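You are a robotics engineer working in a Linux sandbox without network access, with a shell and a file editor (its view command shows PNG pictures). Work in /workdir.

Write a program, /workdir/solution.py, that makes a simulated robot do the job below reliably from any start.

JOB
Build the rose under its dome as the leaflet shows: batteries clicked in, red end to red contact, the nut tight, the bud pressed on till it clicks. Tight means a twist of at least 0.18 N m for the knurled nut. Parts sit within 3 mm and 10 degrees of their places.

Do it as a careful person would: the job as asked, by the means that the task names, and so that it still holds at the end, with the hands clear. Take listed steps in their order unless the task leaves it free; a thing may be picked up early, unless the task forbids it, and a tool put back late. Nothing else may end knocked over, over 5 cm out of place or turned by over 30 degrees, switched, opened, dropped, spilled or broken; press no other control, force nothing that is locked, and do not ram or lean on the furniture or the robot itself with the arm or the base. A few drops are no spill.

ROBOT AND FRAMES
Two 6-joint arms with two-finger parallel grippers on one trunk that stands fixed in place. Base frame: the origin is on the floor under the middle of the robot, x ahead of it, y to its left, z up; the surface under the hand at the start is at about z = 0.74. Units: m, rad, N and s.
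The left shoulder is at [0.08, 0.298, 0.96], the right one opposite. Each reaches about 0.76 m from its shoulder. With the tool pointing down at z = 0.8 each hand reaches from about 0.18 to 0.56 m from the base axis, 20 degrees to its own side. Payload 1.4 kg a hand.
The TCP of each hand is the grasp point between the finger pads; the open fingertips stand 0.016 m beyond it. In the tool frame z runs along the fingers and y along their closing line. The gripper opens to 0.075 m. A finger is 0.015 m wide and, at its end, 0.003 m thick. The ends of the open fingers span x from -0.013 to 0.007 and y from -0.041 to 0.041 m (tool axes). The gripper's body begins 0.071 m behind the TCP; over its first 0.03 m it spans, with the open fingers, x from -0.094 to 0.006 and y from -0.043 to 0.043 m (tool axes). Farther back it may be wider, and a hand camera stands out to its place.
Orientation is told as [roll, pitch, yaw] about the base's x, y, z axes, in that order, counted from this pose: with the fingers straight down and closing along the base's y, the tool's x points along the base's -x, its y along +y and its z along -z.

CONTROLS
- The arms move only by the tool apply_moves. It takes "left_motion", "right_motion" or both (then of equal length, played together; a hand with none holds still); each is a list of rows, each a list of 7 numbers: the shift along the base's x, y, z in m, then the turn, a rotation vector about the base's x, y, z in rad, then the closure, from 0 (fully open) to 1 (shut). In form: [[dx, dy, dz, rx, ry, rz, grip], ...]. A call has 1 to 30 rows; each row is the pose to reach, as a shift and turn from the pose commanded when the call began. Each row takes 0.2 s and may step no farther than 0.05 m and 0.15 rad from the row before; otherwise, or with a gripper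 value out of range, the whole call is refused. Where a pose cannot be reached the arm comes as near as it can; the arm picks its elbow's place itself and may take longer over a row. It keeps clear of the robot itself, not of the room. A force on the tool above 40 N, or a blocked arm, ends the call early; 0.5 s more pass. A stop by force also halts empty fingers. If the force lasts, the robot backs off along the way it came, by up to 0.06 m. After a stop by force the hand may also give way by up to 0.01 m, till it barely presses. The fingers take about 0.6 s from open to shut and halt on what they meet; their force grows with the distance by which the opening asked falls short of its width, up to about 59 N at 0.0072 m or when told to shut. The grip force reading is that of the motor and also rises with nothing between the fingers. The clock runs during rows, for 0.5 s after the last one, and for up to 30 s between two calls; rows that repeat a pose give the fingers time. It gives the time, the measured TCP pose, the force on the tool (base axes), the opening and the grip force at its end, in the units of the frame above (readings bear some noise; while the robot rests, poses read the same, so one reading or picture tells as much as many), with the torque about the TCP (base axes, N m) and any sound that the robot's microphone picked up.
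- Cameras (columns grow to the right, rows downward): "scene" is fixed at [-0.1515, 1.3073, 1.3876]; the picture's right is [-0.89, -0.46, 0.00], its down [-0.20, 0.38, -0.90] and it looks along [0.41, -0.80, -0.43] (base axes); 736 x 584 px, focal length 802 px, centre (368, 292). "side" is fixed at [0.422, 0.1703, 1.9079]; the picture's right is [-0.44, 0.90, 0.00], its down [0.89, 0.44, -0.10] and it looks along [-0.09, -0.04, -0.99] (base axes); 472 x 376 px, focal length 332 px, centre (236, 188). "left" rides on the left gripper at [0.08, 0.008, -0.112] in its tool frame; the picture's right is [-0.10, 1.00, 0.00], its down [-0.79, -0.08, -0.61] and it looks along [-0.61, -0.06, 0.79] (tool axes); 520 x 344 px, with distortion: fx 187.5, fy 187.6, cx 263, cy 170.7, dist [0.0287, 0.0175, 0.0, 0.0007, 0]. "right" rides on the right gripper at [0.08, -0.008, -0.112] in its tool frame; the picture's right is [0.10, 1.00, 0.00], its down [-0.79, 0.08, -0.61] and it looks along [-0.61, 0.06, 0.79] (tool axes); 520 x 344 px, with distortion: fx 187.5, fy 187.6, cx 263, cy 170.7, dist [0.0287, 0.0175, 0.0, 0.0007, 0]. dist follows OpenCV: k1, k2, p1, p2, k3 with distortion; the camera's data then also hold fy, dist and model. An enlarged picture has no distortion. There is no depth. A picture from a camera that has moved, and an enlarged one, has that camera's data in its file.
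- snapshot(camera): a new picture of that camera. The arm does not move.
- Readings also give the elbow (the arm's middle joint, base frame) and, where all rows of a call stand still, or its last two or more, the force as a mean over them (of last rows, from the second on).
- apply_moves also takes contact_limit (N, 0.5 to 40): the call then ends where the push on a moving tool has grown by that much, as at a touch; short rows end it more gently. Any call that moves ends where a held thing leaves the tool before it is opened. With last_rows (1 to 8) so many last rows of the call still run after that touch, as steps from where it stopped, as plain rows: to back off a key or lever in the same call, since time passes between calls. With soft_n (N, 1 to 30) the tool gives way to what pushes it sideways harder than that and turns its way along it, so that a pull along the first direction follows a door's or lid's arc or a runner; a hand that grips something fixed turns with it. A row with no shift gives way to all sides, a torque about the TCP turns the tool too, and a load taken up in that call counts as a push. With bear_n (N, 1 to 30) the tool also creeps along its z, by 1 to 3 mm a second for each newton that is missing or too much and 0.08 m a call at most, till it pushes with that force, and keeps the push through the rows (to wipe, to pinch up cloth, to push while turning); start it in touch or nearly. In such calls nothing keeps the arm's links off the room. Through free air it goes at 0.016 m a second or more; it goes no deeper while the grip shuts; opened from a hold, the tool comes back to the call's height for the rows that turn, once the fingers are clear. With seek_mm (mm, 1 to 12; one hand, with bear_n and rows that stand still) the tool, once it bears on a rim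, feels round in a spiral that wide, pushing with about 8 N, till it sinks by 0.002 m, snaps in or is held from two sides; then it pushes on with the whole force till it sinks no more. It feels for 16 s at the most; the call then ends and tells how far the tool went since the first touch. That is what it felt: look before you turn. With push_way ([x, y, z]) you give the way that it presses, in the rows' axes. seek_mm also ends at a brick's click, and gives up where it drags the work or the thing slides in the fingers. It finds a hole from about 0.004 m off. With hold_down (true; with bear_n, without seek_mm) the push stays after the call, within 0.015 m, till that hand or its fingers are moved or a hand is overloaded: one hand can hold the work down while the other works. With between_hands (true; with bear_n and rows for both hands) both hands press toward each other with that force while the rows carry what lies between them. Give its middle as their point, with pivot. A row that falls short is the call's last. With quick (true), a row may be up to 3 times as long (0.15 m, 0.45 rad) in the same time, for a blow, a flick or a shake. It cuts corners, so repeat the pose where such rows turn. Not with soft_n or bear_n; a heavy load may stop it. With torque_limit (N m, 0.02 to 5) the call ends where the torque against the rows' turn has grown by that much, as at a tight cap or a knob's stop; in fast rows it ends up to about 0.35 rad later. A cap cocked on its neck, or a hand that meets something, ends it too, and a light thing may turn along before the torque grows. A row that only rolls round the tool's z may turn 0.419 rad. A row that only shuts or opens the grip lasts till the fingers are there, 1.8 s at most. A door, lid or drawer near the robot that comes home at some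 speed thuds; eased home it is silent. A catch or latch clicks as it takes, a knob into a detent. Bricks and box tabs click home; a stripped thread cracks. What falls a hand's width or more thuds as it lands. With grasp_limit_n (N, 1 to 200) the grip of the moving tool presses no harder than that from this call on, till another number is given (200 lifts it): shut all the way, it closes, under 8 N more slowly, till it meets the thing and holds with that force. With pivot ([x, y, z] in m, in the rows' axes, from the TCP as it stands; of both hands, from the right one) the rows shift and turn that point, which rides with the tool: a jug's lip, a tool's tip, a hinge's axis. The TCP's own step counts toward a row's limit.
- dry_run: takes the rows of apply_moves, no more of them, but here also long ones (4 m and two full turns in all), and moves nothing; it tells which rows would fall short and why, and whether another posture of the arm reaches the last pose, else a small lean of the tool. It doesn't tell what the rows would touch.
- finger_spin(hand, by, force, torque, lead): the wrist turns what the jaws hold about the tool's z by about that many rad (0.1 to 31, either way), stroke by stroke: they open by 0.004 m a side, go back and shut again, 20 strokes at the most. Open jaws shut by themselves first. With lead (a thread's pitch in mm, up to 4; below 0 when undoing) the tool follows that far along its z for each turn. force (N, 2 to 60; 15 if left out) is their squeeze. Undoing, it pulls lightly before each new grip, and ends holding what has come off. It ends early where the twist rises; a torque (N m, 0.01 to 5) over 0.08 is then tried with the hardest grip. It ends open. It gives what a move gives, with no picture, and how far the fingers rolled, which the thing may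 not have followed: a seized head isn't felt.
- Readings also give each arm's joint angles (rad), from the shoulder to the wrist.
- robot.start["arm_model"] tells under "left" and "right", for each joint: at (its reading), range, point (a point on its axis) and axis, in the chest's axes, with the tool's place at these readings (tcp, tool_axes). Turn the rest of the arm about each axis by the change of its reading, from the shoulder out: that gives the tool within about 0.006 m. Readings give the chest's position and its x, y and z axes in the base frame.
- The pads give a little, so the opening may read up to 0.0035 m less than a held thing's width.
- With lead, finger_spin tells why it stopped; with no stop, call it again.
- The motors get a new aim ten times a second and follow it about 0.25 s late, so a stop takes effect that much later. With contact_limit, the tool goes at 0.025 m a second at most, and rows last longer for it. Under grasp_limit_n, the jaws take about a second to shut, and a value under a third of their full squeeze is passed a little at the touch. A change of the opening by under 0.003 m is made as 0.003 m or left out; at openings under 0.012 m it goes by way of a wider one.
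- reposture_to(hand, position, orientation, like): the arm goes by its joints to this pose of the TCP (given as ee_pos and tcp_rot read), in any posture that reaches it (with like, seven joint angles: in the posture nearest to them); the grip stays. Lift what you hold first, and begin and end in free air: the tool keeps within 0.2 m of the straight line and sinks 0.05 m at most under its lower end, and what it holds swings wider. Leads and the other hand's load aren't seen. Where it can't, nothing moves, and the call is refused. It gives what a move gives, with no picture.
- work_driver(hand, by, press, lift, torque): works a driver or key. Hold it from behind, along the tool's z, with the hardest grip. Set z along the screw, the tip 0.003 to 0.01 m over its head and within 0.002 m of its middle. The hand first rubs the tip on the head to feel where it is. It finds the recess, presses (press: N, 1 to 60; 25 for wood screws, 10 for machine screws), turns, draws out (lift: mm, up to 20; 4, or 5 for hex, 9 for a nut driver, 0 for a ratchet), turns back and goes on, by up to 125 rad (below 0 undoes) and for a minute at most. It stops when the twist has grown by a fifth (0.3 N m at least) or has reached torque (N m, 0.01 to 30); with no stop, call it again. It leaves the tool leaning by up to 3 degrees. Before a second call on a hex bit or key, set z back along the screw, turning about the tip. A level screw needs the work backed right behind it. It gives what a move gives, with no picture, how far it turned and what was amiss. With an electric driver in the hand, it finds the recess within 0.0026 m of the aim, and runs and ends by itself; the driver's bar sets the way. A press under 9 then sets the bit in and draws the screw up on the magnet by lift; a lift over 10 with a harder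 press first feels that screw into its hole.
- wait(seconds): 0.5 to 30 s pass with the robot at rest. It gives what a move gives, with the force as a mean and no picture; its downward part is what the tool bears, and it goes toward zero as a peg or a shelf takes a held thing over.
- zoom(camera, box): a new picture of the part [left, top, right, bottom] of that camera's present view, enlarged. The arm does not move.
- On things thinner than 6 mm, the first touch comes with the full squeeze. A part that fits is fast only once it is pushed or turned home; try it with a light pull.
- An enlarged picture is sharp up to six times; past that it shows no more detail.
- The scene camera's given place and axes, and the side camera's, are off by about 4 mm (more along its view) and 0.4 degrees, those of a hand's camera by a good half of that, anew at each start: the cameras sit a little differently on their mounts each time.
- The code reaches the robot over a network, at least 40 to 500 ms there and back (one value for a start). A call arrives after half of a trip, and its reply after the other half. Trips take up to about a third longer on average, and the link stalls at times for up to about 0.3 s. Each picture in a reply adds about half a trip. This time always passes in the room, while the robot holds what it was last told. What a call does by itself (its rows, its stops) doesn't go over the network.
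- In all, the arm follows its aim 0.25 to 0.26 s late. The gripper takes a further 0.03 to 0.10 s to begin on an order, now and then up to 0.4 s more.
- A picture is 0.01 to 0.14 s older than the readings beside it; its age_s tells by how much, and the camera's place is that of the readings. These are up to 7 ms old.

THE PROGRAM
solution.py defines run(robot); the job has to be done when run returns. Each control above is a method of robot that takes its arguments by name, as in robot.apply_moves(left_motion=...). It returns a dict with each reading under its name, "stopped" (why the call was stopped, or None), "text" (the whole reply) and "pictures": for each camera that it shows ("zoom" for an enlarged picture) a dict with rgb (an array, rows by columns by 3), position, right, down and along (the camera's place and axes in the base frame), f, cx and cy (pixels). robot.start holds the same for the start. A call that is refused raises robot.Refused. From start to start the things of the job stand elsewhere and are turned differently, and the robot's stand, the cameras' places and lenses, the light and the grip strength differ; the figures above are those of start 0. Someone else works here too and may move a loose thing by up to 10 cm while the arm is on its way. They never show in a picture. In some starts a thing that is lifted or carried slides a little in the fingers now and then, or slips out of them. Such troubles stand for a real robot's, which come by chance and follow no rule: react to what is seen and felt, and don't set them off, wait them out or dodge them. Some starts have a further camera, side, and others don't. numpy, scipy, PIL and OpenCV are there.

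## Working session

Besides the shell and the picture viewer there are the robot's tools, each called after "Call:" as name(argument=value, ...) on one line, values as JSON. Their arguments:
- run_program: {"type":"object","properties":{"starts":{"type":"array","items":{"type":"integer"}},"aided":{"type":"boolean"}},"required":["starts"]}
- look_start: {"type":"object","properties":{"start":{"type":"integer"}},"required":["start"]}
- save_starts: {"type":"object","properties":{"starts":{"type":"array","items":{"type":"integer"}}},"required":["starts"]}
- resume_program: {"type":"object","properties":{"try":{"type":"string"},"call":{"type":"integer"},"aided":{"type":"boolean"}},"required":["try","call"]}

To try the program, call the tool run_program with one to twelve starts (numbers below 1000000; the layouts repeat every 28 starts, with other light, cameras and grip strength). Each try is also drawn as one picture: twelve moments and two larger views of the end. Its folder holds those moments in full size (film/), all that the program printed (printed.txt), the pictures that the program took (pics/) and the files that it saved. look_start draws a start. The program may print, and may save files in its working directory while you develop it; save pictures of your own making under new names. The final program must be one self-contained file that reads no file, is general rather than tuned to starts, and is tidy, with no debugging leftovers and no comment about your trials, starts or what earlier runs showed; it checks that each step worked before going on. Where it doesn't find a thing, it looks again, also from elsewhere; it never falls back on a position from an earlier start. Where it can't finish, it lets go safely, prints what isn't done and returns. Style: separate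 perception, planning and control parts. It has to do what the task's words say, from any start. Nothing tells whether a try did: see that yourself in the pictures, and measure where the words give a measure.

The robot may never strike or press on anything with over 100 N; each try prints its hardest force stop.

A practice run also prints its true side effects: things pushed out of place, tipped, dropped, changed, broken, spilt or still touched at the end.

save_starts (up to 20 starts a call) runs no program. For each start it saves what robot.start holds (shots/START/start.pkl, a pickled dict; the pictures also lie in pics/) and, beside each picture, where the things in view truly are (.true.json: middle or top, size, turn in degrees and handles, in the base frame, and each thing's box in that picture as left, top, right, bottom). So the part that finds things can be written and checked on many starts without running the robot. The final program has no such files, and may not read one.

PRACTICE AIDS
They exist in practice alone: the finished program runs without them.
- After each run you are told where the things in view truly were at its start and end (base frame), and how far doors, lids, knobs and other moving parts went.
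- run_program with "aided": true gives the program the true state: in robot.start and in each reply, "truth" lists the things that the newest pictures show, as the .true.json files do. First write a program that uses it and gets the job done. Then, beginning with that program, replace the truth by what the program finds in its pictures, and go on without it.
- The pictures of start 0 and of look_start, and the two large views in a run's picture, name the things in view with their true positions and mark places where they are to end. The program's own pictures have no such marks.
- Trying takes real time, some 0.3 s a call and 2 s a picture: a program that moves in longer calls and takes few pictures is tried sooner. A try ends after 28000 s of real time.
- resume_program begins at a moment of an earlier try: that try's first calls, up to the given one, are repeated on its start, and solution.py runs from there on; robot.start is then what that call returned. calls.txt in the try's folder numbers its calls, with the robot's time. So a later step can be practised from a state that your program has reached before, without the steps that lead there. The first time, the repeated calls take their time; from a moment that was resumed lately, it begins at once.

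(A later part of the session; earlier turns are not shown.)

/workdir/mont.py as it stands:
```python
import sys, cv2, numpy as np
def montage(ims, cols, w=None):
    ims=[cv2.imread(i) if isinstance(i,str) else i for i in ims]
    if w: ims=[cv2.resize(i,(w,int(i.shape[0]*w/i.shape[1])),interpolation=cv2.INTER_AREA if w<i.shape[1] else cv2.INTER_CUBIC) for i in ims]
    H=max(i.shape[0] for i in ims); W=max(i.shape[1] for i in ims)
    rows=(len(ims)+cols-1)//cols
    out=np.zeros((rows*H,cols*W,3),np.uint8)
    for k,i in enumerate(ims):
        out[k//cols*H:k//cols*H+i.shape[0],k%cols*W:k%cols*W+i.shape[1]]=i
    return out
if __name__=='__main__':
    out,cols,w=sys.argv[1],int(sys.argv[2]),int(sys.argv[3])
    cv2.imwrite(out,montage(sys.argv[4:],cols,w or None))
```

View /workdir/tmp/a.jpg

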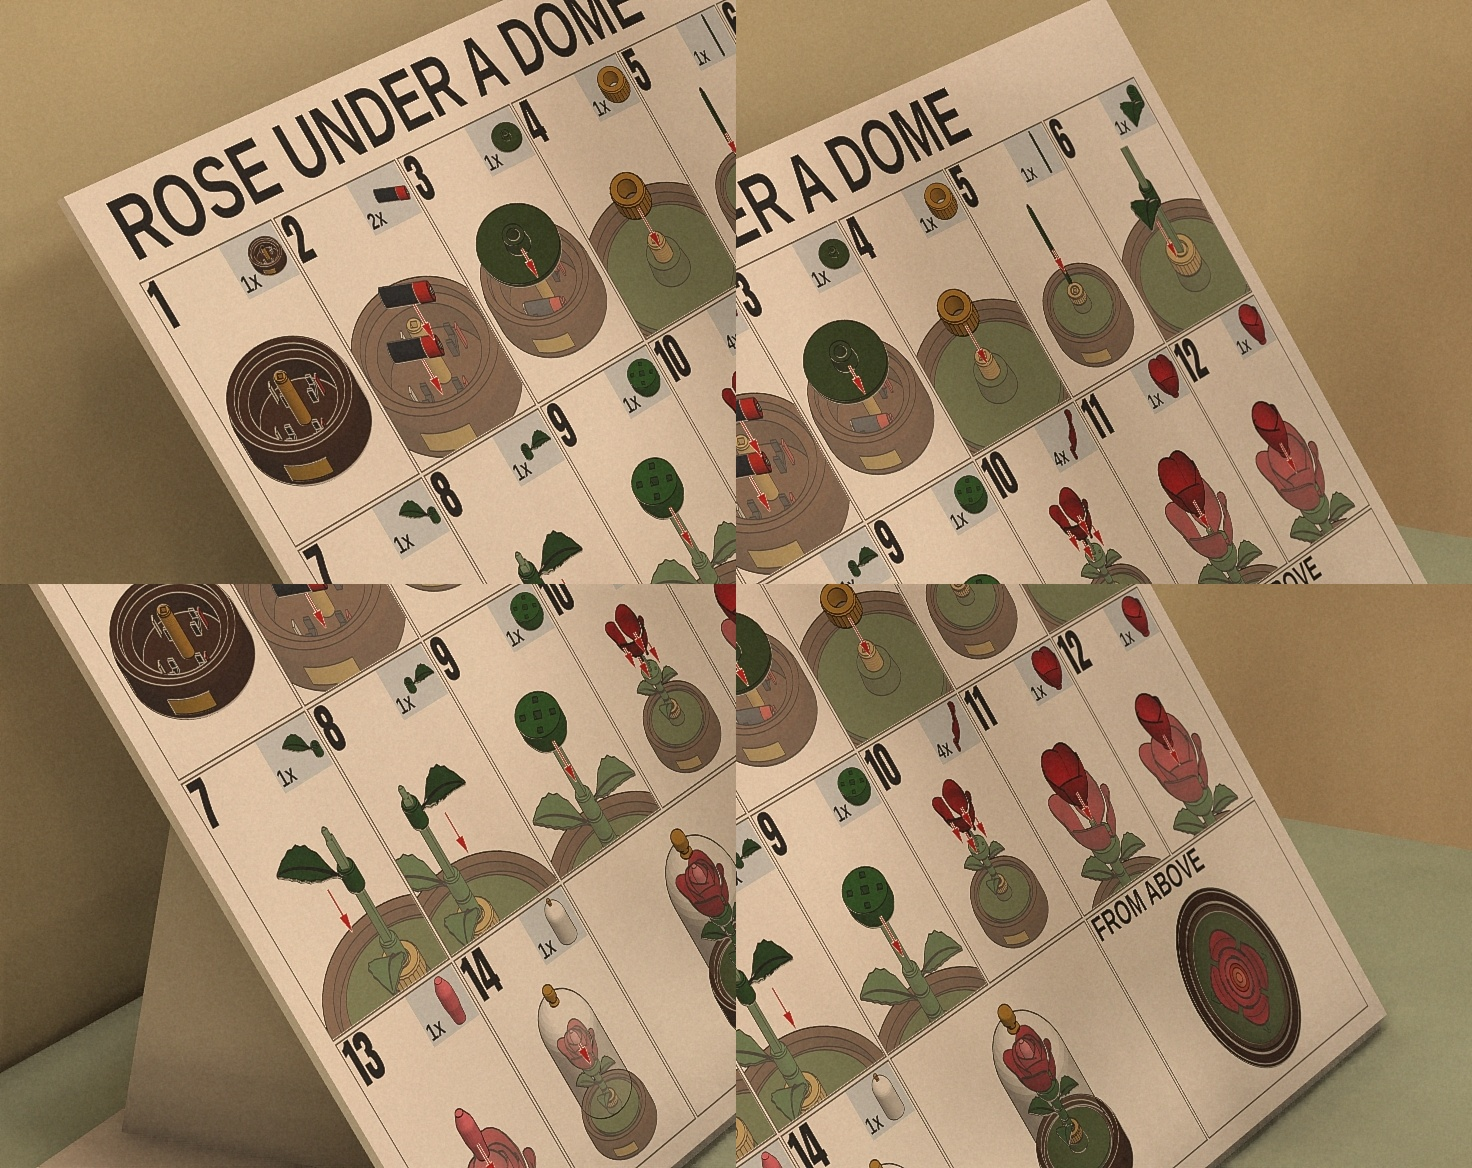

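View /workdir/tmp/b.jpg

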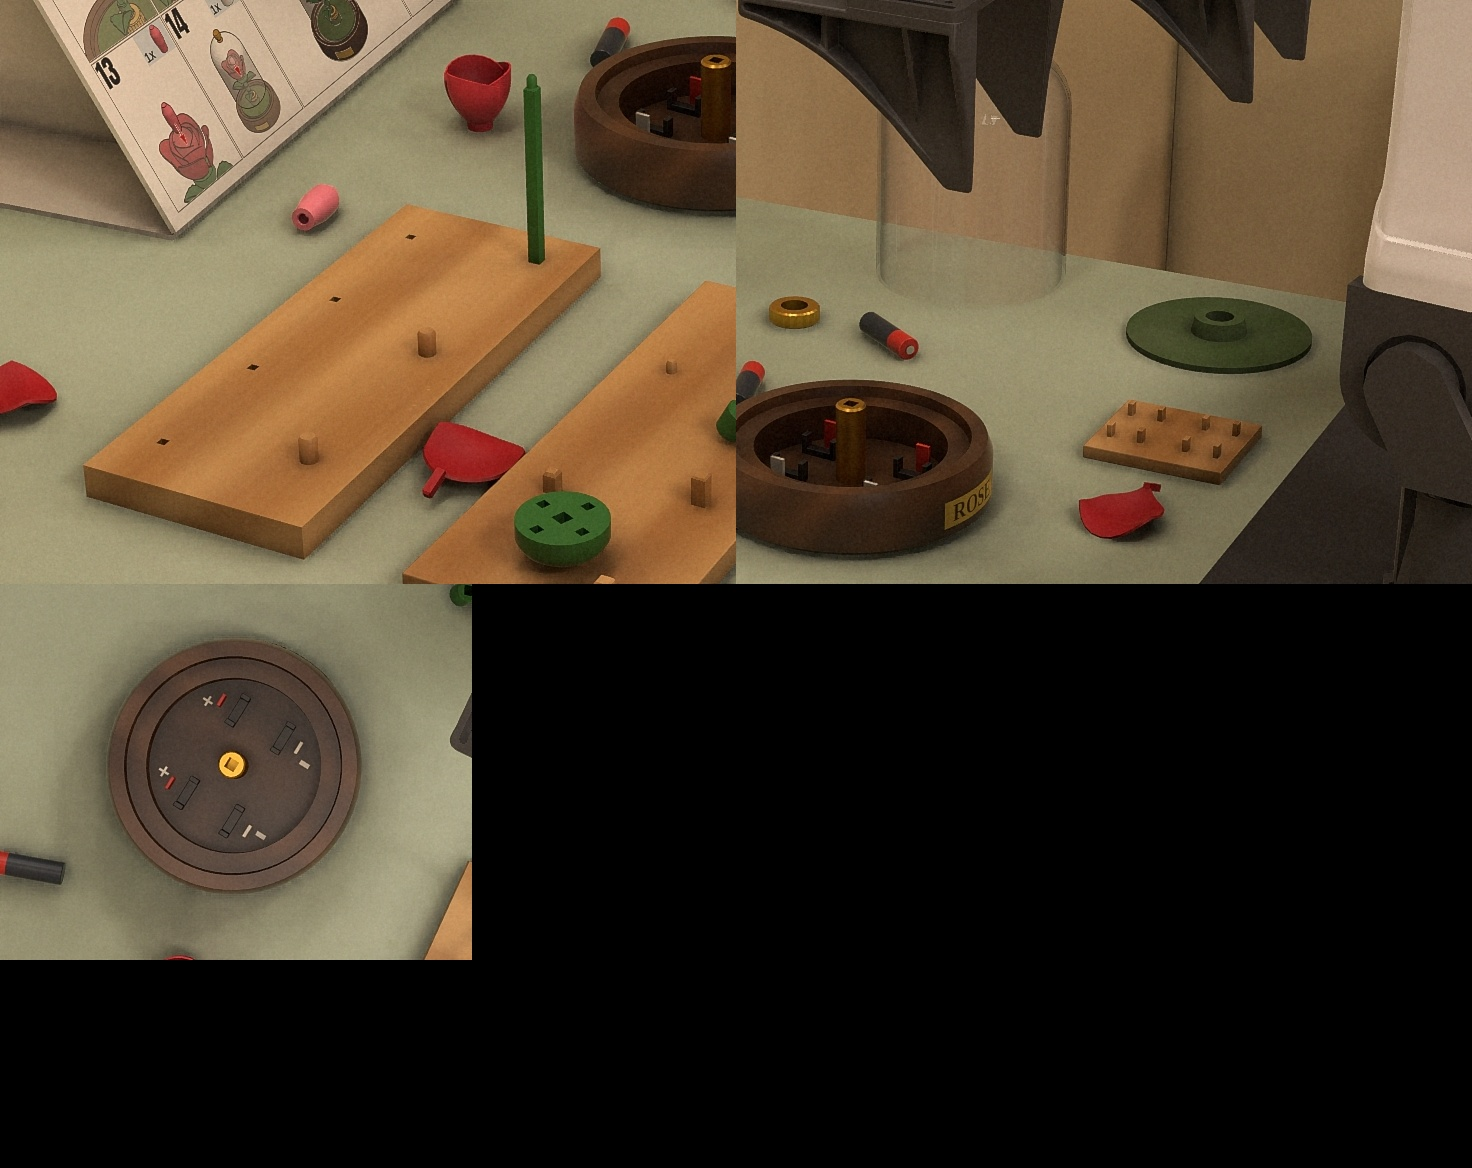

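```bash
cd /workdir; python3 - <<'E'
import json,glob,pickle,numpy as np
for s in range(28):
    st=pickle.load(open(f'shots/{s}/start.pkl','rb'))
    th={}
    for f in glob.glob(f'shots/{s}/pics/*.true.json'):
        for t in json.load(open(f))['things']:
            th[(t['name'],tuple(t['centre']))]=t
    print('START',s,list(st['pictures']),'scene',st['pictures']['scene']['position'],st['pictures']['scene']['f'],st['pictures']['scene']['rgb'].shape[:2], 'side', st['pictures']['side']['position'] if 'side' in st['pictures'] else None, st['pictures']['side']['f'] if 'side' in st['pictures'] else None,'chest',st['chest position'])
    if s<8: print('   '+'; '.join(f"{k[0].split()[-1] if 'ring' not in k[0] else k[0][0]+'ring'} {t['centre']} y{t['yaw']:.0f} t{t['tilt']}" for k,t in sorted(th.items())))
E
python3 mont.py tmp/a.jpg 3 640 shots/{1,2,3,4,5,6,7,8,9}/pics/000_scene.png
```

```text
START 0 ['scene', 'right', 'left', 'side'] scene [-0.1515  1.3073  1.3876] 802.3 (584, 736) side [0.422  0.1703 1.9079] 332.1 chest [-0.0001, 0.0001, 0.9602]
   battery [0.505, -0.085, 0.747] y146 t0; battery [0.546, 0.022, 0.747] y-74 t0; cover [0.331, -0.187, 0.747] y110 t0; dome [0.51, -0.219, 0.831] y-50 t0; base [0.435, 0.11, 0.767] y-95 t0; lring [0.289, 0.586, 0.76] y100 t0; petal [0.291, 0.068, 0.744] y89 t66; petal [0.391, 0.445, 0.744] y-83 t66; petal [0.612, 0.494, 0.744] y-141 t66; petal [0.62, 0.534, 0.744] y78 t60; calyx [0.313, 0.496, 0.761] y-114 t0; leaf [0.224, 0.495, 0.745] y-115 t24; leaf [0.27, 0.378, 0.755] y-164 t28; leaf [0.272, 0.208, 0.745] y107 t24; stem [0.445, 0.286, 0.799] y-89 t0; sring [0.564, 0.14, 0.757] y-157 t0
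START 1 ['scene', 'right', 'left', 'side'] scene [-0.0882 -1.1781  1.3244] 802.3 (584, 736) side [0.1    0.0695 1.8322] 410.6 chest [-0.0001, -0.0, 0.9599]
   battery [0.323, -0.185, 0.747] y-93 t0; battery [0.422, -0.277, 0.747] y-79 t0; cover [0.339, -0.417, 0.747] y130 t0; dome [0.501, -0.412, 0.831] y179 t0; base [0.536, -0.24, 0.767] y99 t0; lring [0.595, 0.223, 0.776] y100 t0; petal [0.453, 0.265, 0.744] y11 t66; petal [0.59, 0.303, 0.76] y-81 t66; petal [0.628, -0.08, 0.744] y121 t66; petal [0.678, 0.138, 0.744] y167 t66; calyx [0.3, -0.045, 0.75] y-114 t0; leaf [0.334, 0.078, 0.757] y-168 t21; leaf [0.507, -0.107, 0.745] y-84 t21; leaf [0.559, 0.35, 0.745] y17 t21; stem [0.505, 0.059, 0.799] y-91 t0; sring [0.574, 0.147, 0.773] y111 t0
START 2 ['scene', 'right', 'left', 'side'] scene [ 0.1406 -1.0402  1.1387] 756.1 (584, 736) side [ 0.1971 -0.2165  1.8527] 358.5 chest [0.0, -0.0001, 0.9599]
   battery [0.508, -0.344, 0.747] y-39 t0; battery [0.607, -0.21, 0.747] y106 t0; cover [0.395, -0.491, 0.747] y11 t0; dome [0.58, -0.509, 0.831] y139 t0; base [0.461, -0.224, 0.767] y-85 t0; lring [0.662, 0.05, 0.76] y-166 t0; petal [0.445, 0.133, 0.751] y3 t43; petal [0.468, 0.267, 0.744] y-143 t66; petal [0.538, -0.116, 0.744] y6 t66; petal [0.62, 0.167, 0.744] y25 t66; calyx [0.358, -0.035, 0.761] y80 t0; leaf [0.295, 0.12, 0.75] y-45 t6; leaf [0.297, -0.142, 0.745] y-113 t24; leaf [0.327, -0.245, 0.745] y-153 t24; stem [0.488, -0.065, 0.799] y-90 t0; sring [0.274, 0.204, 0.757] y-85 t0
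START 3 ['scene', 'right', 'left', 'side'] scene [0.1374 0.9206 1.1742] 706.2 (584, 736) side [0.7044 0.0695 1.8828] 424.0 chest [0.0001, -0.0001, 0.96]
   battery [0.323, -0.344, 0.747] y-75 t0; battery [0.327, -0.069, 0.747] y91 t0; cover [0.438, -0.398, 0.747] y121 t0; dome [0.602, -0.335, 0.831] y95 t0; base [0.598, -0.074, 0.767] y26 t0; lring [0.719, 0.283, 0.76] y57 t0; petal [0.491, 0.421, 0.744] y-147 t66; petal [0.625, 0.436, 0.744] y-61 t66; petal [0.661, 0.225, 0.744] y-70 t66; petal [0.717, 0.041, 0.744] y139 t66; calyx [0.449, 0.088, 0.761] y-126 t0; leaf [0.344, 0.051, 0.745] y-27 t46; leaf [0.374, 0.003, 0.745] y-7 t24; leaf [0.439, 0.207, 0.757] y-83 t21; stem [0.538, 0.085, 0.799] y-90 t0; sring [0.386, 0.377, 0.757] y-147 t0
START 4 ['scene', 'right', 'left', 'side'] scene [ 0.143  -1.3716  1.3685] 802.3 (584, 736) side [-0.0036 -0.2755  2.1829] 516.5 chest [-0.0002, -0.0001, 0.96]
   battery [0.258, -0.601, 0.747] y174 t0; battery [0.469, -0.587, 0.747] y-23 t0; cover [0.337, -0.503, 0.747] y94 t0; dome [0.477, -0.476, 0.831] y-92 t0; base [0.439, -0.213, 0.767] y-1 t0; lring [0.56, -0.066, 0.76] y-10 t0; petal [0.26, -0.13, 0.744] y-90 t66; petal [0.449, 0.275, 0.744] y-16 t66; petal [0.587, 0.158, 0.744] y0 t66; petal [0.719, 0.06, 0.744] y-124 t66; calyx [0.224, -0.024, 0.75] y180 t0; leaf [0.225, -0.283, 0.748] y-32 t11; leaf [0.31, 0.22, 0.745] y-90 t21; leaf [0.37, -0.066, 0.752] y-9 t36; stem [0.448, -0.074, 0.799] y-91 t0; sring [0.241, 0.235, 0.757] y-21 t0
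START 5 ['scene', 'right', 'left', 'side'] scene [ 0.1553 -1.0159  1.0938] 752.5 (584, 736) side [0.2238 0.18   1.8518] 345.6 chest [-0.0001, -0.0, 0.9598]
   battery [0.597, -0.243, 0.747] y92 t0; battery [0.598, -0.319, 0.747] y162 t0; cover [0.367, -0.521, 0.747] y-89 t0; dome [0.529, -0.481, 0.831] y33 t0; base [0.361, -0.223, 0.767] y-74 t0; lring [0.514, 0.016, 0.776] y-4 t0; petal [0.33, 0.35, 0.744] y-82 t66; petal [0.402, 0.285, 0.744] y-82 t66; petal [0.562, -0.279, 0.744] y-144 t66; petal [0.684, 0.059, 0.744] y76 t66; calyx [0.551, 0.238, 0.75] y-117 t0; leaf [0.339, -0.082, 0.75] y115 t9; leaf [0.369, 0.006, 0.757] y103 t21; leaf [0.614, 0.23, 0.745] y95 t24; stem [0.515, -0.063, 0.799] y-94 t0; sring [0.499, -0.151, 0.757] y-6 t0
START 6 ['scene', 'right', 'left', 'side'] scene [0.09   1.1997 1.1189] 802.3 (584, 736) side [ 0.0999 -0.2592  1.8387] 466.7 chest [0.0001, 0.0001, 0.9599]
   battery [0.338, -0.136, 0.747] y22 t0; battery [0.511, -0.348, 0.747] y48 t0; cover [0.343, -0.411, 0.747] y-113 t0; dome [0.497, -0.452, 0.831] y178 t0; base [0.482, -0.109, 0.767] y-82 t0; lring [0.596, 0.051, 0.76] y103 t0; petal [0.535, -0.205, 0.744] y-59 t66; petal [0.727, 0.262, 0.744] y-156 t66; petal [0.75, 0.027, 0.744] y132 t66; petal [0.769, 0.154, 0.744] y-177 t66; calyx [0.359, 0.218, 0.761] y84 t0; leaf [0.274, 0.017, 0.745] y73 t24; leaf [0.286, 0.209, 0.745] y109 t46; leaf [0.356, 0.324, 0.745] y-21 t21; stem [0.484, 0.027, 0.799] y-85 t0; sring [0.569, 0.326, 0.757] y41 t0
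START 7 ['scene', 'right', 'left', 'side'] scene [-0.1422  0.8598  1.2471] 623.3 (584, 736) side [0.1049 0.1761 1.8491] 444.0 chest [0.0001, 0.0002, 0.9601]
   battery [0.384, 0.078, 0.747] y64 t0; battery [0.556, -0.121, 0.747] y-89 t0; cover [0.387, -0.226, 0.747] y40 t0; dome [0.629, -0.239, 0.831] y-10 t0; base [0.526, 0.089, 0.767] y67 t0; lring [0.442, 0.445, 0.76] y18 t0; petal [0.57, 0.38, 0.77] y0 t2; petal [0.625, 0.301, 0.744] y-102 t66; petal [0.668, 0.333, 0.744] y153 t66; petal [0.753, 0.432, 0.744] y118 t66; calyx [0.314, 0.534, 0.75] y82 t0; leaf [0.295, 0.033, 0.745] y-65 t21; leaf [0.379, 0.537, 0.745] y-156 t24; leaf [0.424, 0.284, 0.75] y110 t6; stem [0.488, 0.235, 0.799] y-90 t0; sring [0.376, 0.166, 0.757] y146 t0
START 8 ['scene', 'right', 'left', 'side'] scene [ 0.0775 -1.0003  1.1717] 716.5 (584, 736) side [ 0.0414 -0.2473  1.8191] 405.2 chest [-0.0002, 0.0001, 0.96]
START 9 ['scene', 'right', 'left', 'side'] scene [-0.0236 -1.4551  1.1694] 802.3 (584, 736) side [0.2476 0.0661 1.7843] 401.3 chest [-0.0, -0.0001, 0.96]
START 10 ['scene', 'right', 'left', 'side'] scene [ 0.0404 -1.3064  1.4221] 802.3 (584, 736) side [ 0.2773 -0.054   2.2689] 516.5 chest [-0.0001, 0.0, 0.96]
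START 11 ['scene', 'right', 'left', 'side'] scene [-0.1511  1.1592  1.2423] 802.3 (584, 736) side [0.7726 0.128  1.8587] 351.0 chest [-0.0001, -0.0, 0.96]
START 12 ['scene', 'right', 'left', 'side'] scene [-0.0434 -1.0589  1.1531] 717.1 (584, 736) side [ 0.0305 -0.1057  2.2329] 501.4 chest [0.0001, 0.0, 0.9599]
START 13 ['scene', 'right', 'left', 'side'] scene [ 0.2048 -0.9262  1.294 ] 633.6 (584, 736) side [0.8118 0.0419 2.1639] 487.9 chest [0.0001, 0.0, 0.9599]
START 14 ['scene', 'right', 'left', 'side'] scene [-0.0319  0.7758  1.1535] 802.3 (584, 736) side [ 0.0995 -0.4829  2.2181] 479.7 chest [-0.0002, 0.0001, 0.96]
START 15 ['scene', 'right', 'left', 'side'] scene [ 0.037  -1.3272  1.1549] 802.3 (584, 736) side [0.0109 0.048  2.1813] 516.5 chest [-0.0001, -0.0, 0.9599]
START 16 ['scene', 'right', 'left', 'side'] scene [0.1838 0.6791 1.2222] 714.1 (584, 736) side [ 0.2325 -0.2522  1.8553] 368.4 chest [-0.0002, 0.0001, 0.9602]
START 17 ['scene', 'right', 'left', 'side'] scene [ 0.1741 -0.9461  1.2719] 694.0 (584, 736) side [ 0.1922 -0.3071  1.8351] 339.7 chest [0.0, -0.0002, 0.96]
START 18 ['scene', 'right', 'left', 'side'] scene [-0.1644 -1.2451  1.3187] 802.3 (584, 736) side [0.1661 0.19   1.8513] 419.4 chest [-0.0, -0.0001, 0.96]
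START 19 ['scene', 'right', 'left', 'side'] scene [ 0.0824 -0.9813  1.2037] 677.6 (584, 736) side [ 0.5446 -0.373   1.8285] 307.5 chest [-0.0001, -0.0, 0.96]
START 20 ['scene', 'right', 'left', 'side'] scene [-0.2207  1.5967  1.4899] 802.3 (584, 736) side [0.7764 0.0748 1.7868] 418.6 chest [0.0, 0.0001, 0.96]
START 21 ['scene', 'right', 'left', 'side'] scene [ 0.0276 -0.8963  1.2929] 632.3 (584, 736) side [0.5683 0.0646 1.8016] 372.0 chest [-0.0001, 0.0, 0.96]
START 22 ['scene', 'right', 'left', 'side'] scene [0.1217 0.7123 1.219 ] 636.8 (584, 736) side [0.7732 0.1042 2.1367] 501.7 chest [-0.0, 0.0001, 0.9599]
START 23 ['scene', 'right', 'left', 'side'] scene [0.1427 0.8979 1.261 ] 594.3 (584, 736) side [0.4859 0.345  1.8289] 346.1 chest [-0.0001, 0.0002, 0.9601]
START 24 ['scene', 'right', 'left', 'side'] scene [-0.0578 -0.8552  1.3197] 616.3 (584, 736) side [0.1862 0.287  1.8261] 363.1 chest [-0.0002, 0.0002, 0.9601]
START 25 ['scene', 'right', 'left', 'side'] scene [ 0.1685 -0.9137  1.271 ] 628.0 (584, 736) side [0.1437 0.271  1.8257] 484.9 chest [-0.0, -0.0001, 0.9599]
START 26 ['scene', 'right', 'left', 'side'] scene [-0.1299 -1.0041  1.253 ] 587.5 (584, 736) side [0.1874 0.1741 1.8749] 365.0 chest [0.0001, 0.0, 0.96]
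START 27 ['scene', 'right', 'left', 'side'] scene [0.0861 0.686  1.2665] 610.8 (584, 736) side [0.4087 0.0633 1.859 ] 342.6 chest [-0.0, -0.0, 0.96]
```

View /workdir/tmp/a.jpg

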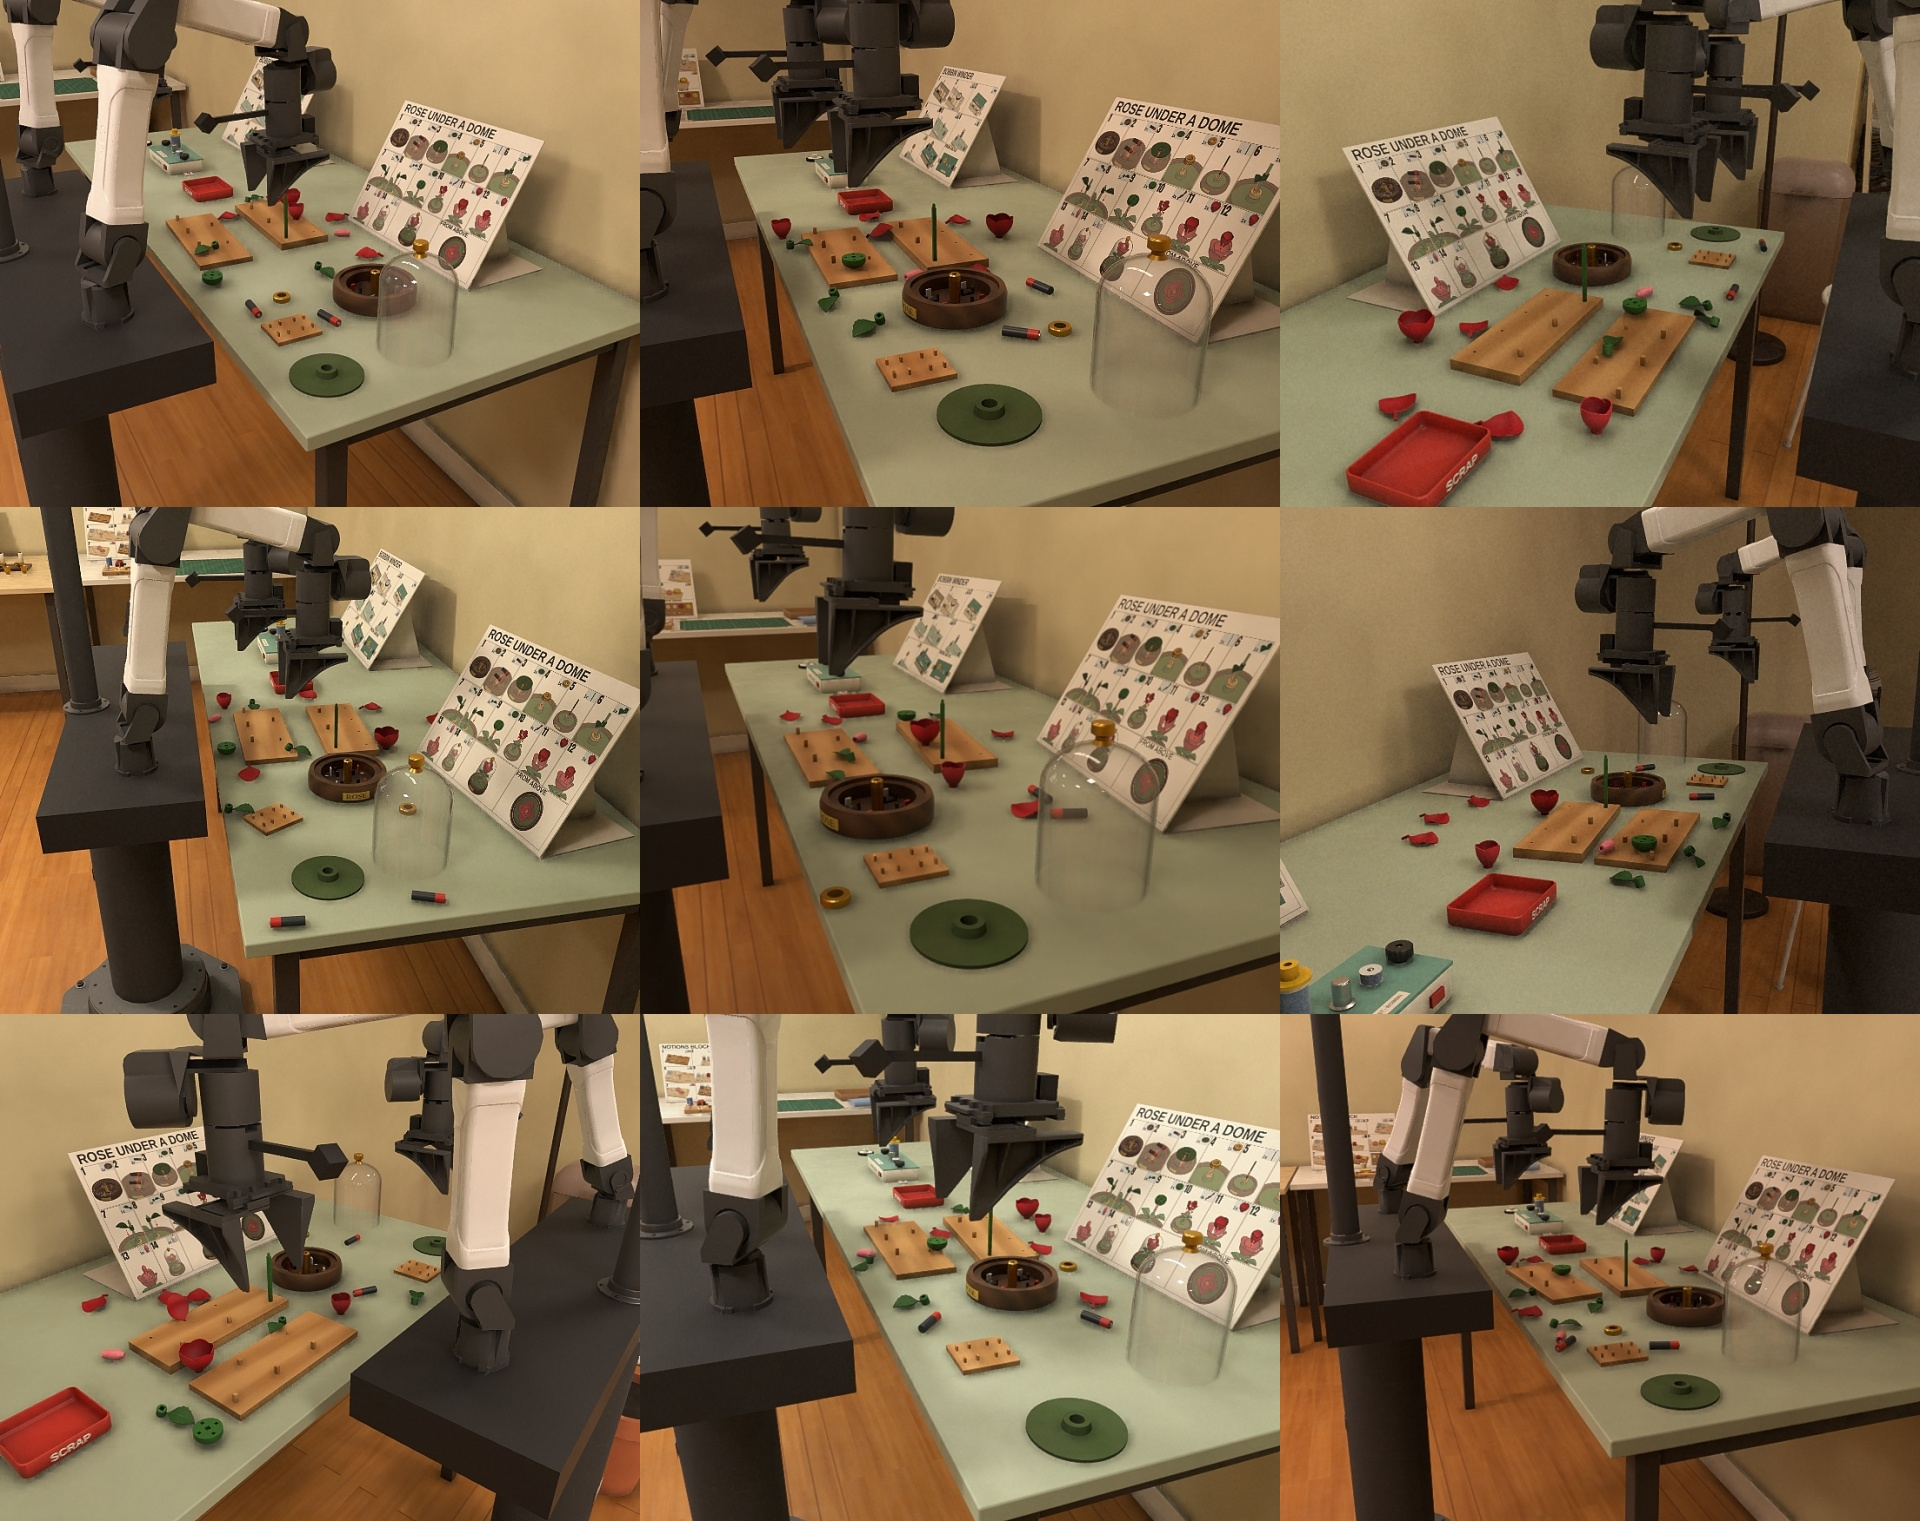

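```bash
cd /workdir; python3 - <<'E'
import json,glob,pickle,numpy as np
names=set()
for s in range(28):
    th={}
    for f in glob.glob(f'shots/{s}/pics/*.true.json'):
        for t in json.load(open(f))['things']:
            th[(t['name'],tuple(t['centre']))]=t; names.add(t['name'])
    def rr(c): return min(np.hypot(c[0]-.06,c[1]-.3),np.hypot(c[0]-.06,c[1]+.3))
    b=[t for k,t in th.items() if k[0]=='dome base'][0]
    c=b['centre']
    o=f"{s:2d} n{len(th)} base({c[0]:.2f},{c[1]:.2f}) y{b['yaw']:.0f} rL{np.hypot(c[0]-.06,c[1]-.3):.2f} rR{np.hypot(c[0]-.06,c[1]+.3):.2f} |"
    for k,t in sorted(th.items()):
        n=k[0].split()[-1] if 'ring' not in k[0] else k[0][0]+'ring'
        z=t['centre'][2]; r=rr(t['centre'])
        nom={'battery':(0.747,[0]),'cover':(0.747,[0]),'dome':(0.831,[0]),'base':(0.767,[0]),'lring':(0.76,[0]),'sring':(0.757,[0]),'petal':(0.744,[66]),'calyx':(0.75,[0]),'leaf':(0.745,[21,24]),'stem':(0.799,[0])}.get(n,(0,[]))
        odd=abs(z-nom[0])>0.0015 or t['tilt'] not in nom[1]
        if n!='base' and (odd or r>0.54): o+=f" {n}"+(f"[z{z*1000-740:.0f} t{t['tilt']}]" if odd else '')+(f"r{r:.2f}" if r>.54 else '')
    print(o)
print(names)
E
python3 mont.py tmp/a.jpg 4 0 shots/{1,2,3,4,5,6,7,8,9,10,11,12}/pics/000_side.png
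```

```text
 0 n16 base(0.43,0.11) y-95 rL0.42 rR0.56 | batteryr0.56 petalr0.59 petal[z4 t60]r0.61 calyx[z21 t0] leaf[z15 t28]
 1 n16 base(0.54,-0.24) y99 rL0.72 rR0.48 | lring[z36 t0]r0.54 petal[z20 t66] petalr0.61 petalr0.64 leaf[z17 t21] sring[z33 t0]
 2 n16 base(0.46,-0.22) y-85 rL0.66 rR0.41 | batteryr0.55 domer0.56 lringr0.65 petal[z11 t43] petalr0.58 calyx[z21 t0] leaf[z10 t6]
 3 n16 base(0.60,-0.07) y26 rL0.66 rR0.58 | domer0.54 lringr0.66 petalr0.58 petalr0.61 petalr0.71 calyx[z21 t0] leaf[z5 t46] leaf[z17 t21]
 4 n16 base(0.44,-0.21) y-1 rL0.64 rR0.39 | lringr0.55 petalr0.55 petalr0.70 leaf[z8 t11] leaf[z12 t36]
 5 n16 base(0.36,-0.22) y-74 rL0.60 rR0.31 | batteryr0.54 lring[z36 t0] petalr0.67 leaf[z10 t9] leaf[z17 t21] leafr0.56
 6 n16 base(0.48,-0.11) y-82 rL0.59 rR0.46 | lringr0.59 petalr0.67 petalr0.74 petalr0.72 calyx[z21 t0] leaf[z5 t46]
 7 n16 base(0.53,0.09) y67 rL0.51 rR0.61 | domer0.57 petal[z30 t2] petalr0.57 petalr0.61 petalr0.71 leaf[z10 t6]
 8 n16 base(0.47,-0.15) y-87 rL0.61 rR0.44 | lringr0.62 petalr0.61 calyx[z21 t0] leaf[z9 t167] sringr0.63
 9 n16 base(0.55,-0.33) y156 rL0.80 rR0.49 | battery[z7 t84] domer0.57 petalr0.61 petalr0.68 calyx[z21 t0] sringr0.65
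10 n16 base(0.45,-0.21) y-94 rL0.64 rR0.40 | domer0.60 lringr0.58 petal[z20 t67]r0.57 petalr0.68 calyx[z21 t0] leaf[z12 t39] leaf[z5 t46]
11 n16 base(0.47,-0.13) y4 rL0.59 rR0.44 | batteryr0.59 petalr0.54 petalr0.61 petalr0.57 petalr0.73 calyx[z12 t35] leaf[z10 t6] leaf[z17 t21] sringr0.58
12 n16 base(0.52,-0.29) y9 rL0.75 rR0.46 | petal[z11 t44] petalr0.60 petalr0.60 petalr0.68 leaf[z10 t10] leaf[z17 t21] leaf[z22 t3]
13 n16 base(0.48,-0.08) y-90 rL0.57 rR0.47 | lringr0.59 petalr0.54 petalr0.60 petalr0.71
14 n16 base(0.47,-0.18) y-79 rL0.63 rR0.42 | batteryr0.55 lringr0.59 petal[z11 t43] petalr0.54 petalr0.68 calyx[z12 t35] leaf[z12 t64] leaf[z17 t46] sring[z14 t64]
15 n16 base(0.46,-0.16) y-91 rL0.61 rR0.43 | battery[z15 t0] petalr0.54 petalr0.59 leaf[z17 t21] leaf[z17 t21] sringr0.56
16 n16 base(0.49,-0.21) y-93 rL0.67 rR0.44 | domer0.65 lring[z36 t0] petalr0.55 petalr0.61 calyxr0.61 leaf[z10 t6] leaf[z5 t46]
17 n16 base(0.46,-0.11) y-88 rL0.57 rR0.44 | lringr0.60 petalr0.55 leaf[z10 t6] leaf[z11 t34] leaf[z10 t8]
18 n16 base(0.48,-0.20) y-168 rL0.66 rR0.43 | lringr0.62 petalr0.60 petalr0.59 petalr0.63 leaf[z17 t21] sringr0.66
19 n16 base(0.46,-0.20) y-93 rL0.64 rR0.41 | batteryr0.57 domer0.55 lring[z36 t0] petalr0.66 petalr0.71 calyxr0.59 leaf[z9 t167] leafr0.61
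20 n16 base(0.48,0.08) y-95 rL0.47 rR0.57 | domer0.56 lring[z36 t0] petalr0.61 leaf[z17 t21] leafr0.57 sringr0.58
21 n16 base(0.37,-0.20) y108 rL0.59 rR0.32 | domer0.55 petalr0.62 calyxr0.64 leaf[z10 t6] leaf[z17 t21] leaf[z10 t6] sringr0.56
22 n16 base(0.42,-0.21) y-93 rL0.62 rR0.37 | batteryr0.55 lringr0.62 petal[z20 t66]r0.56 leaf[z10 t6] leafr0.62
23 n16 base(0.47,0.01) y-89 rL0.50 rR0.51 | petalr0.57 petalr0.57 petalr0.65 leaf[z10 t6]
24 n16 base(0.47,-0.15) y-81 rL0.61 rR0.44 | battery[z7 t158] batteryr0.56 domer0.56 petalr0.61 petalr0.60 calyx[z21 t0] leaf[z17 t21]
25 n16 base(0.46,-0.11) y-91 rL0.57 rR0.44 | petal[z20 t66]r0.54 petalr0.58 petalr0.67 leaf[z17 t21] leaf[z5 t46] sring[z33 t0]r0.54
26 n16 base(0.51,-0.34) y178 rL0.79 rR0.45 | domer0.60 lringr0.64 petal[z20 t66]r0.54 petalr0.61 calyx[z21 t0] leaf[z10 t6] leaf[z12 t43] leaf[z12 t36] sringr0.58
27 n16 base(0.47,-0.21) y164 rL0.65 rR0.42 | domer0.56 lringr0.55 petalr0.71 calyx[z21 t0] leaf[z12 t38]
{'dome base', 'outer petal', 'rose stem', 'small petal ring', 'large petal ring', 'battery', 'battery cover', 'clear dome', 'rose leaf', 'rose calyx'}
```

View /workdir/tmp/a.jpg

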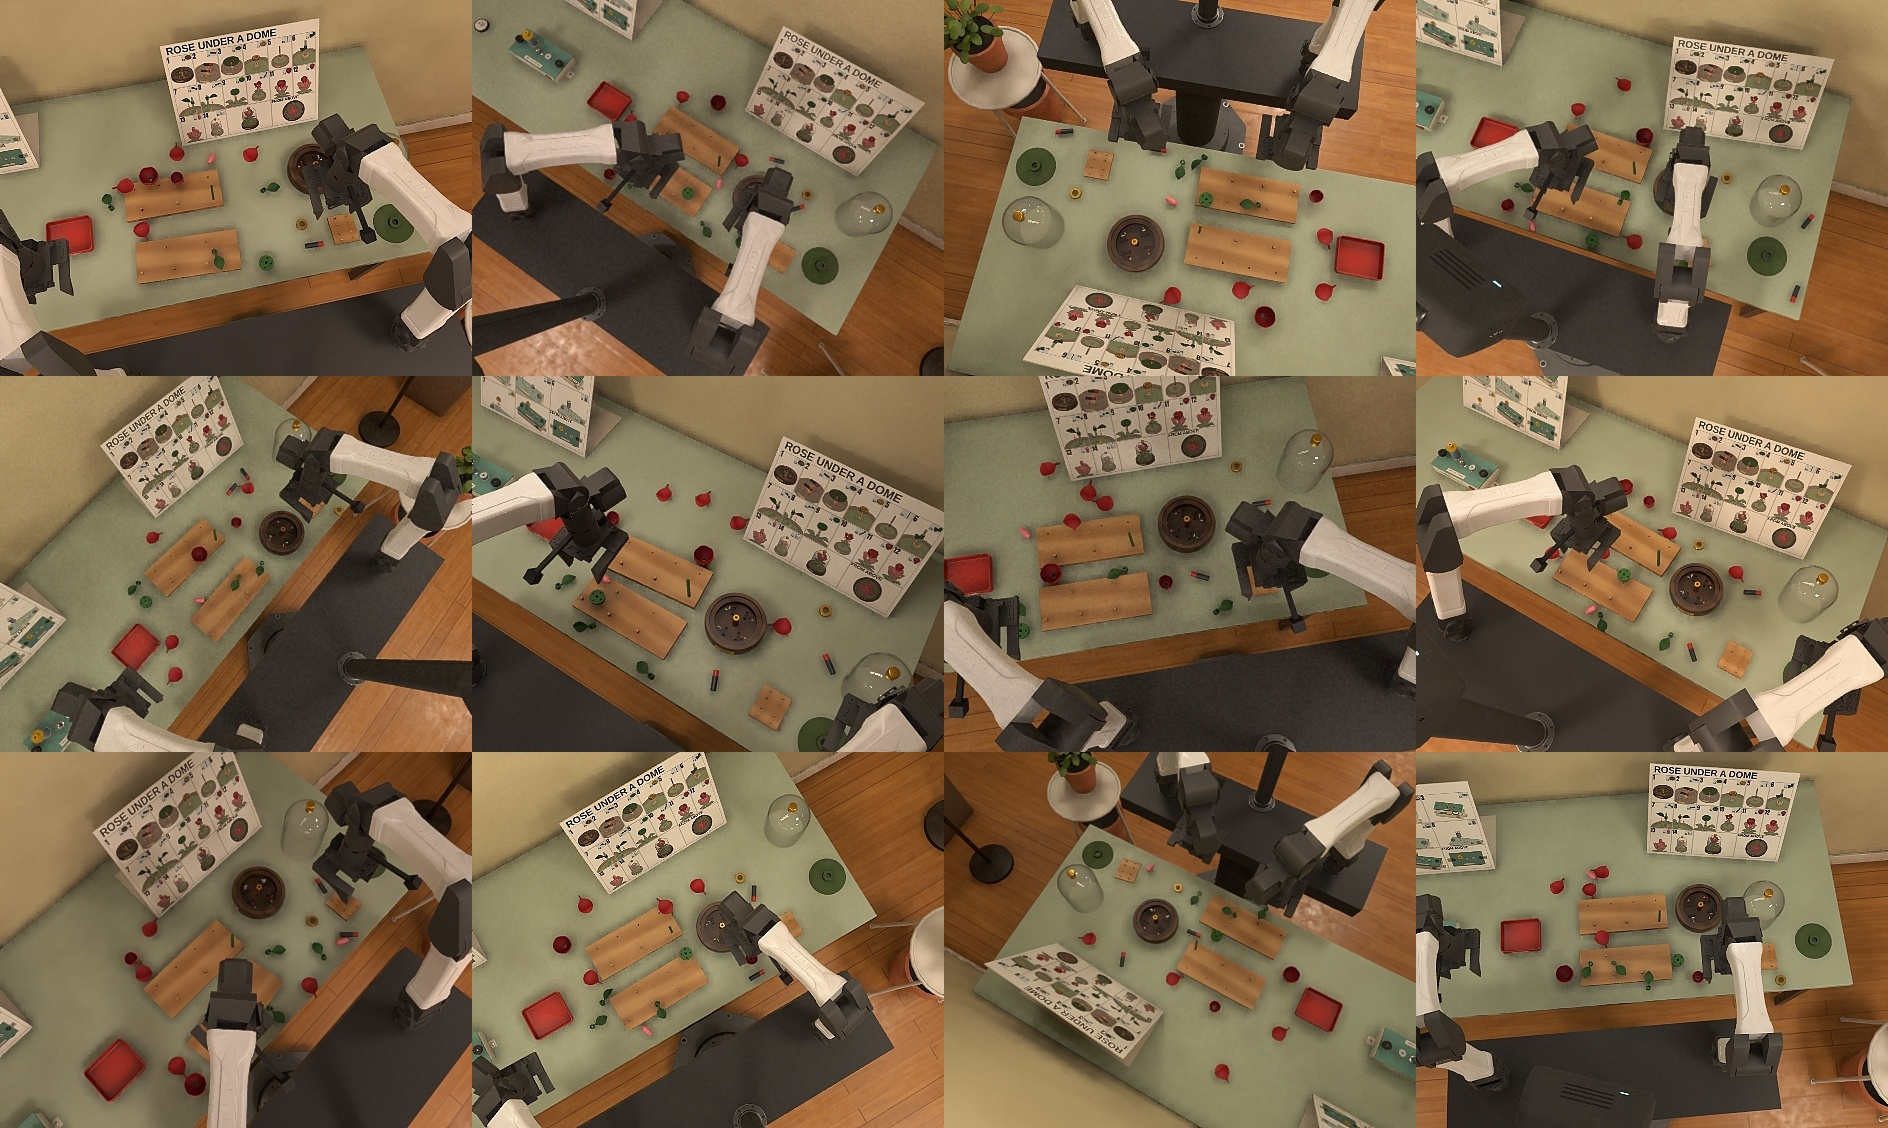

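```bash
cd /workdir; cat > solution.py <<'E'
import time, os, numpy as np
def run(robot):
    print(os.getcwd(), os.cpu_count(), [a for a in dir(robot) if not a.startswith('_')])
    print('side' in robot.start['pictures'], robot.start.get('truth'))
    t=time.time()
    r=robot.apply_moves(left_motion=[[0.01*i,0,-0.01*i,0,0,0,0] for i in range(1,11)])
    print(time.time()-t, r['text'], list(r), list(r['pictures'])); t=time.time()
    r=robot.apply_moves(left_motion=[[0,0,0,0,0,0,0] for i in range(1,30)])
    print(time.time()-t, r['text'], list(r['pictures'])); t=time.time()
    r=robot.snapshot(camera='left')
    print(time.time()-t, r['text'], list(r), list(r['pictures'])); t=time.time()
    r=robot.zoom(camera='left',box=[200,100,330,186])
    print(time.time()-t, r['text'], list(r), {k:v for k,v in r['pictures']['zoom'].items() if k!='rgb'}); t=time.time()
    r=robot.dry_run(left_motion=[[0.4,0,-0.1,0,0,0,0]])
    print(time.time()-t, r); t=time.time()
    r=robot.wait(seconds=5)
    print(time.time()-t, r['text']); t=time.time()
    r=robot.reposture_to(hand='left',position=[0.35,0.3,0.95],orientation=[0,-0.3,0.2])
    print(time.time()-t, r['text']); t=time.time()
E
```

```text
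(no output)
```

Call:
run_program(starts=[0], aided=true)

```text
start 0: the program ran to its end; ended at 16 s after 7 calls; force stops 0; side effects: none; picture: runs/004_start0/film.png
truly, at the start (base frame, m): dome base middle [0.435, 0.11, 0.767], turned -95.0 degrees; battery cover middle [0.331, -0.187, 0.747], turned 110.0 degrees; rose stem middle [0.445, 0.286, 0.799], turned -89.0 degrees; rose leaf middle [0.224, 0.495, 0.745], turned -115.0 degrees; rose leaf middle [0.272, 0.208, 0.745], turned 107.0 degrees; rose leaf middle [0.27, 0.378, 0.755], turned -164.0 degrees; rose calyx middle [0.313, 0.496, 0.761], turned -114.0 degrees; outer petal middle [0.62, 0.534, 0.744], turned 78.0 degrees; outer petal middle [0.391, 0.445, 0.744], turned -83.0 degrees; outer petal middle [0.612, 0.494, 0.744], turned -141.0 degrees; outer petal middle [0.291, 0.068, 0.744], turned 89.0 degrees; large petal ring middle [0.289, 0.586, 0.76], turned 100.0 degrees; small petal ring middle [0.564, 0.14, 0.757], turned -157.0 degrees; clear dome middle [0.51, -0.219, 0.831], turned -50.0 degrees; battery middle [0.546, 0.022, 0.747], turned -74.0 degrees; battery middle [0.505, -0.085, 0.747], turned 146.0 degrees
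truly, at the end (base frame, m): dome base middle [0.435, 0.11, 0.767], turned -95.0 degrees; battery cover middle [0.331, -0.187, 0.747], turned 110.0 degrees; rose stem middle [0.445, 0.286, 0.799], turned -89.0 degrees; rose leaf middle [0.224, 0.495, 0.745], turned -115.0 degrees; rose leaf middle [0.272, 0.208, 0.745], turned 107.0 degrees; rose leaf middle [0.27, 0.378, 0.755], turned -164.0 degrees; rose calyx middle [0.313, 0.496, 0.761], turned -114.0 degrees; outer petal middle [0.62, 0.534, 0.744], turned 78.0 degrees; outer petal middle [0.391, 0.445, 0.744], turned -83.0 degrees; outer petal middle [0.612, 0.494, 0.744], turned -141.0 degrees; outer petal middle [0.291, 0.068, 0.744], turned 89.0 degrees; large petal ring middle [0.289, 0.586, 0.76], turned 100.0 degrees; small petal ring middle [0.564, 0.14, 0.757], turned -157.0 degrees; clear dome middle [0.51, -0.219, 0.831], turned -50.0 degrees; battery middle [0.546, 0.022, 0.747], turned -74.0 degrees; battery middle [0.505, -0.085, 0.747], turned 146.0 degrees
{'name': 'outer petal', 'centre': [0.612, 0.494, 0.744], 'size': [0.031, 0.045, 0.053], 'yaw': -141.0, 'tilt': 66, 'foot_top_z': [0.718, 0.771]}, {'name': 'outer petal', 'centre': [0.291, 0.068, 0.744], 'size': [0.031, 0.045, 0.053], 'yaw': 89.0, 'tilt': 66, 'foot_top_z': [0.718, 0.771]}, {'name': 'large petal ring', 'centre': [0.289, 0.586, 0.76], 'size': [0.053, 0.053, 0.04], 'yaw': 100.0, 'tilt': 0, 'foot_top_z': [0.74, 0.78]}, {'name': 'small petal ring', 'centre': [0.564, 0.14, 0.757], 'size': [0.037, 0.037, 0.035], 'yaw': -157.0, 'tilt': 0, 'foot_top_z': [0.74, 0.775]}, {'name': 'clear dome', 'centre': [0.51, -0.219, 0.831], 'size': [0.122, 0.122, 0.182], 'yaw': -50.0, 'tilt': 0, 'foot_top_z': [0.74, 0.922]}, {'name': 'battery', 'centre':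 [0.546, 0.022, 0.747], 'size': [0.05, 0.014, 0.014], 'yaw': -74.0, 'tilt': 0, 'foot_top_z': [0.74, 0.754]}, {'name': 'battery', 'centre': [0.505, -0.085, 0.747], 'size': [0.05, 0.014, 0.014], 'yaw': 146.0, 'tilt': 0, 'foot_top_z': [0.74, 0.754]}], 'pictures': {}}
1.6061553955078125 t: 15.1
left_ee_pos: [0.3866, 0.2682, 0.918]
left_tcp_rot: [0.005, 0.005, 0.003]
left_force: [-2.3, -0.6, -0.7]
left_mean force: [-2.74, -0.09, -0.54]
left_torque: [0.01, 0.01, 0.03]
left_width: 0.075
left_grip_force: 0.1
left_joint angles: [0.087, 0.408, 0.0, 1.58, 1.159, 1.576, 0.091]
left_elbow: [0.184, 0.2889, 1.2019]
right_ee_pos: [0.2697, -0.0446, 0.9663]
right_tcp_rot: [0.003, -0.005, 0.003]
right_force: [-0.6, 0.3, 0.1]
right_mean force: [-0.02, 0.04, 0.02]
right_torque: [0.02, 0.01, -0.02]
right_width: 0.075
right_grip_force: 0.1
right_joint angles: [0.791, 0.333, 0.0, 1.487, 1.314, 1.573, 0.787]
right_elbow: [0.1352, -0.2241, 1.209]
chest position: [-0.0001, 0.0001, 0.9602]
chest axes: [[1.0, 0.0, 0.0], [0.0, 1.0, 0.0], [0.0, 0.0, 1.0]]
0.6266541481018066 t: 16.2
left_ee_pos: [0.3515, 0.2993, 0.9495]
left_tcp_rot: [-0.002, -0.297, 0.192]
left_force: [3.4, -0.5, 0.8]
left_torque: [0.01, 0.06, -0.02]
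left_width: 0.075
left_grip_force: 0.2
left_joint angles: [0.005, -0.026, 0.0, 1.962, 0.913, 1.627, 0.19]
left_elbow: [0.0729, 0.2999, 1.2239]
right_ee_pos: [0.2696, -0.0445, 0.9663]
right_tcp_rot: [0.003, -0.005, 0.003]
right_force: [0.6, 0.2, -0.7]
right_torque: [-0.02, -0.02, -0.03]
right_width: 0.075
right_grip_force: 0.1
right_joint angles: [0.791, 0.333, 0.0, 1.487, 1.314, 1.573, 0.787]
right_elbow: [0.1352, -0.2241, 1.209]
chest position: [-0.0001, 0.0001, 0.9602]
chest axes: [[1.0, 0.0, 0.0], [0.0, 1.0, 0.0], [0.0, 0.0, 1.0]]
```

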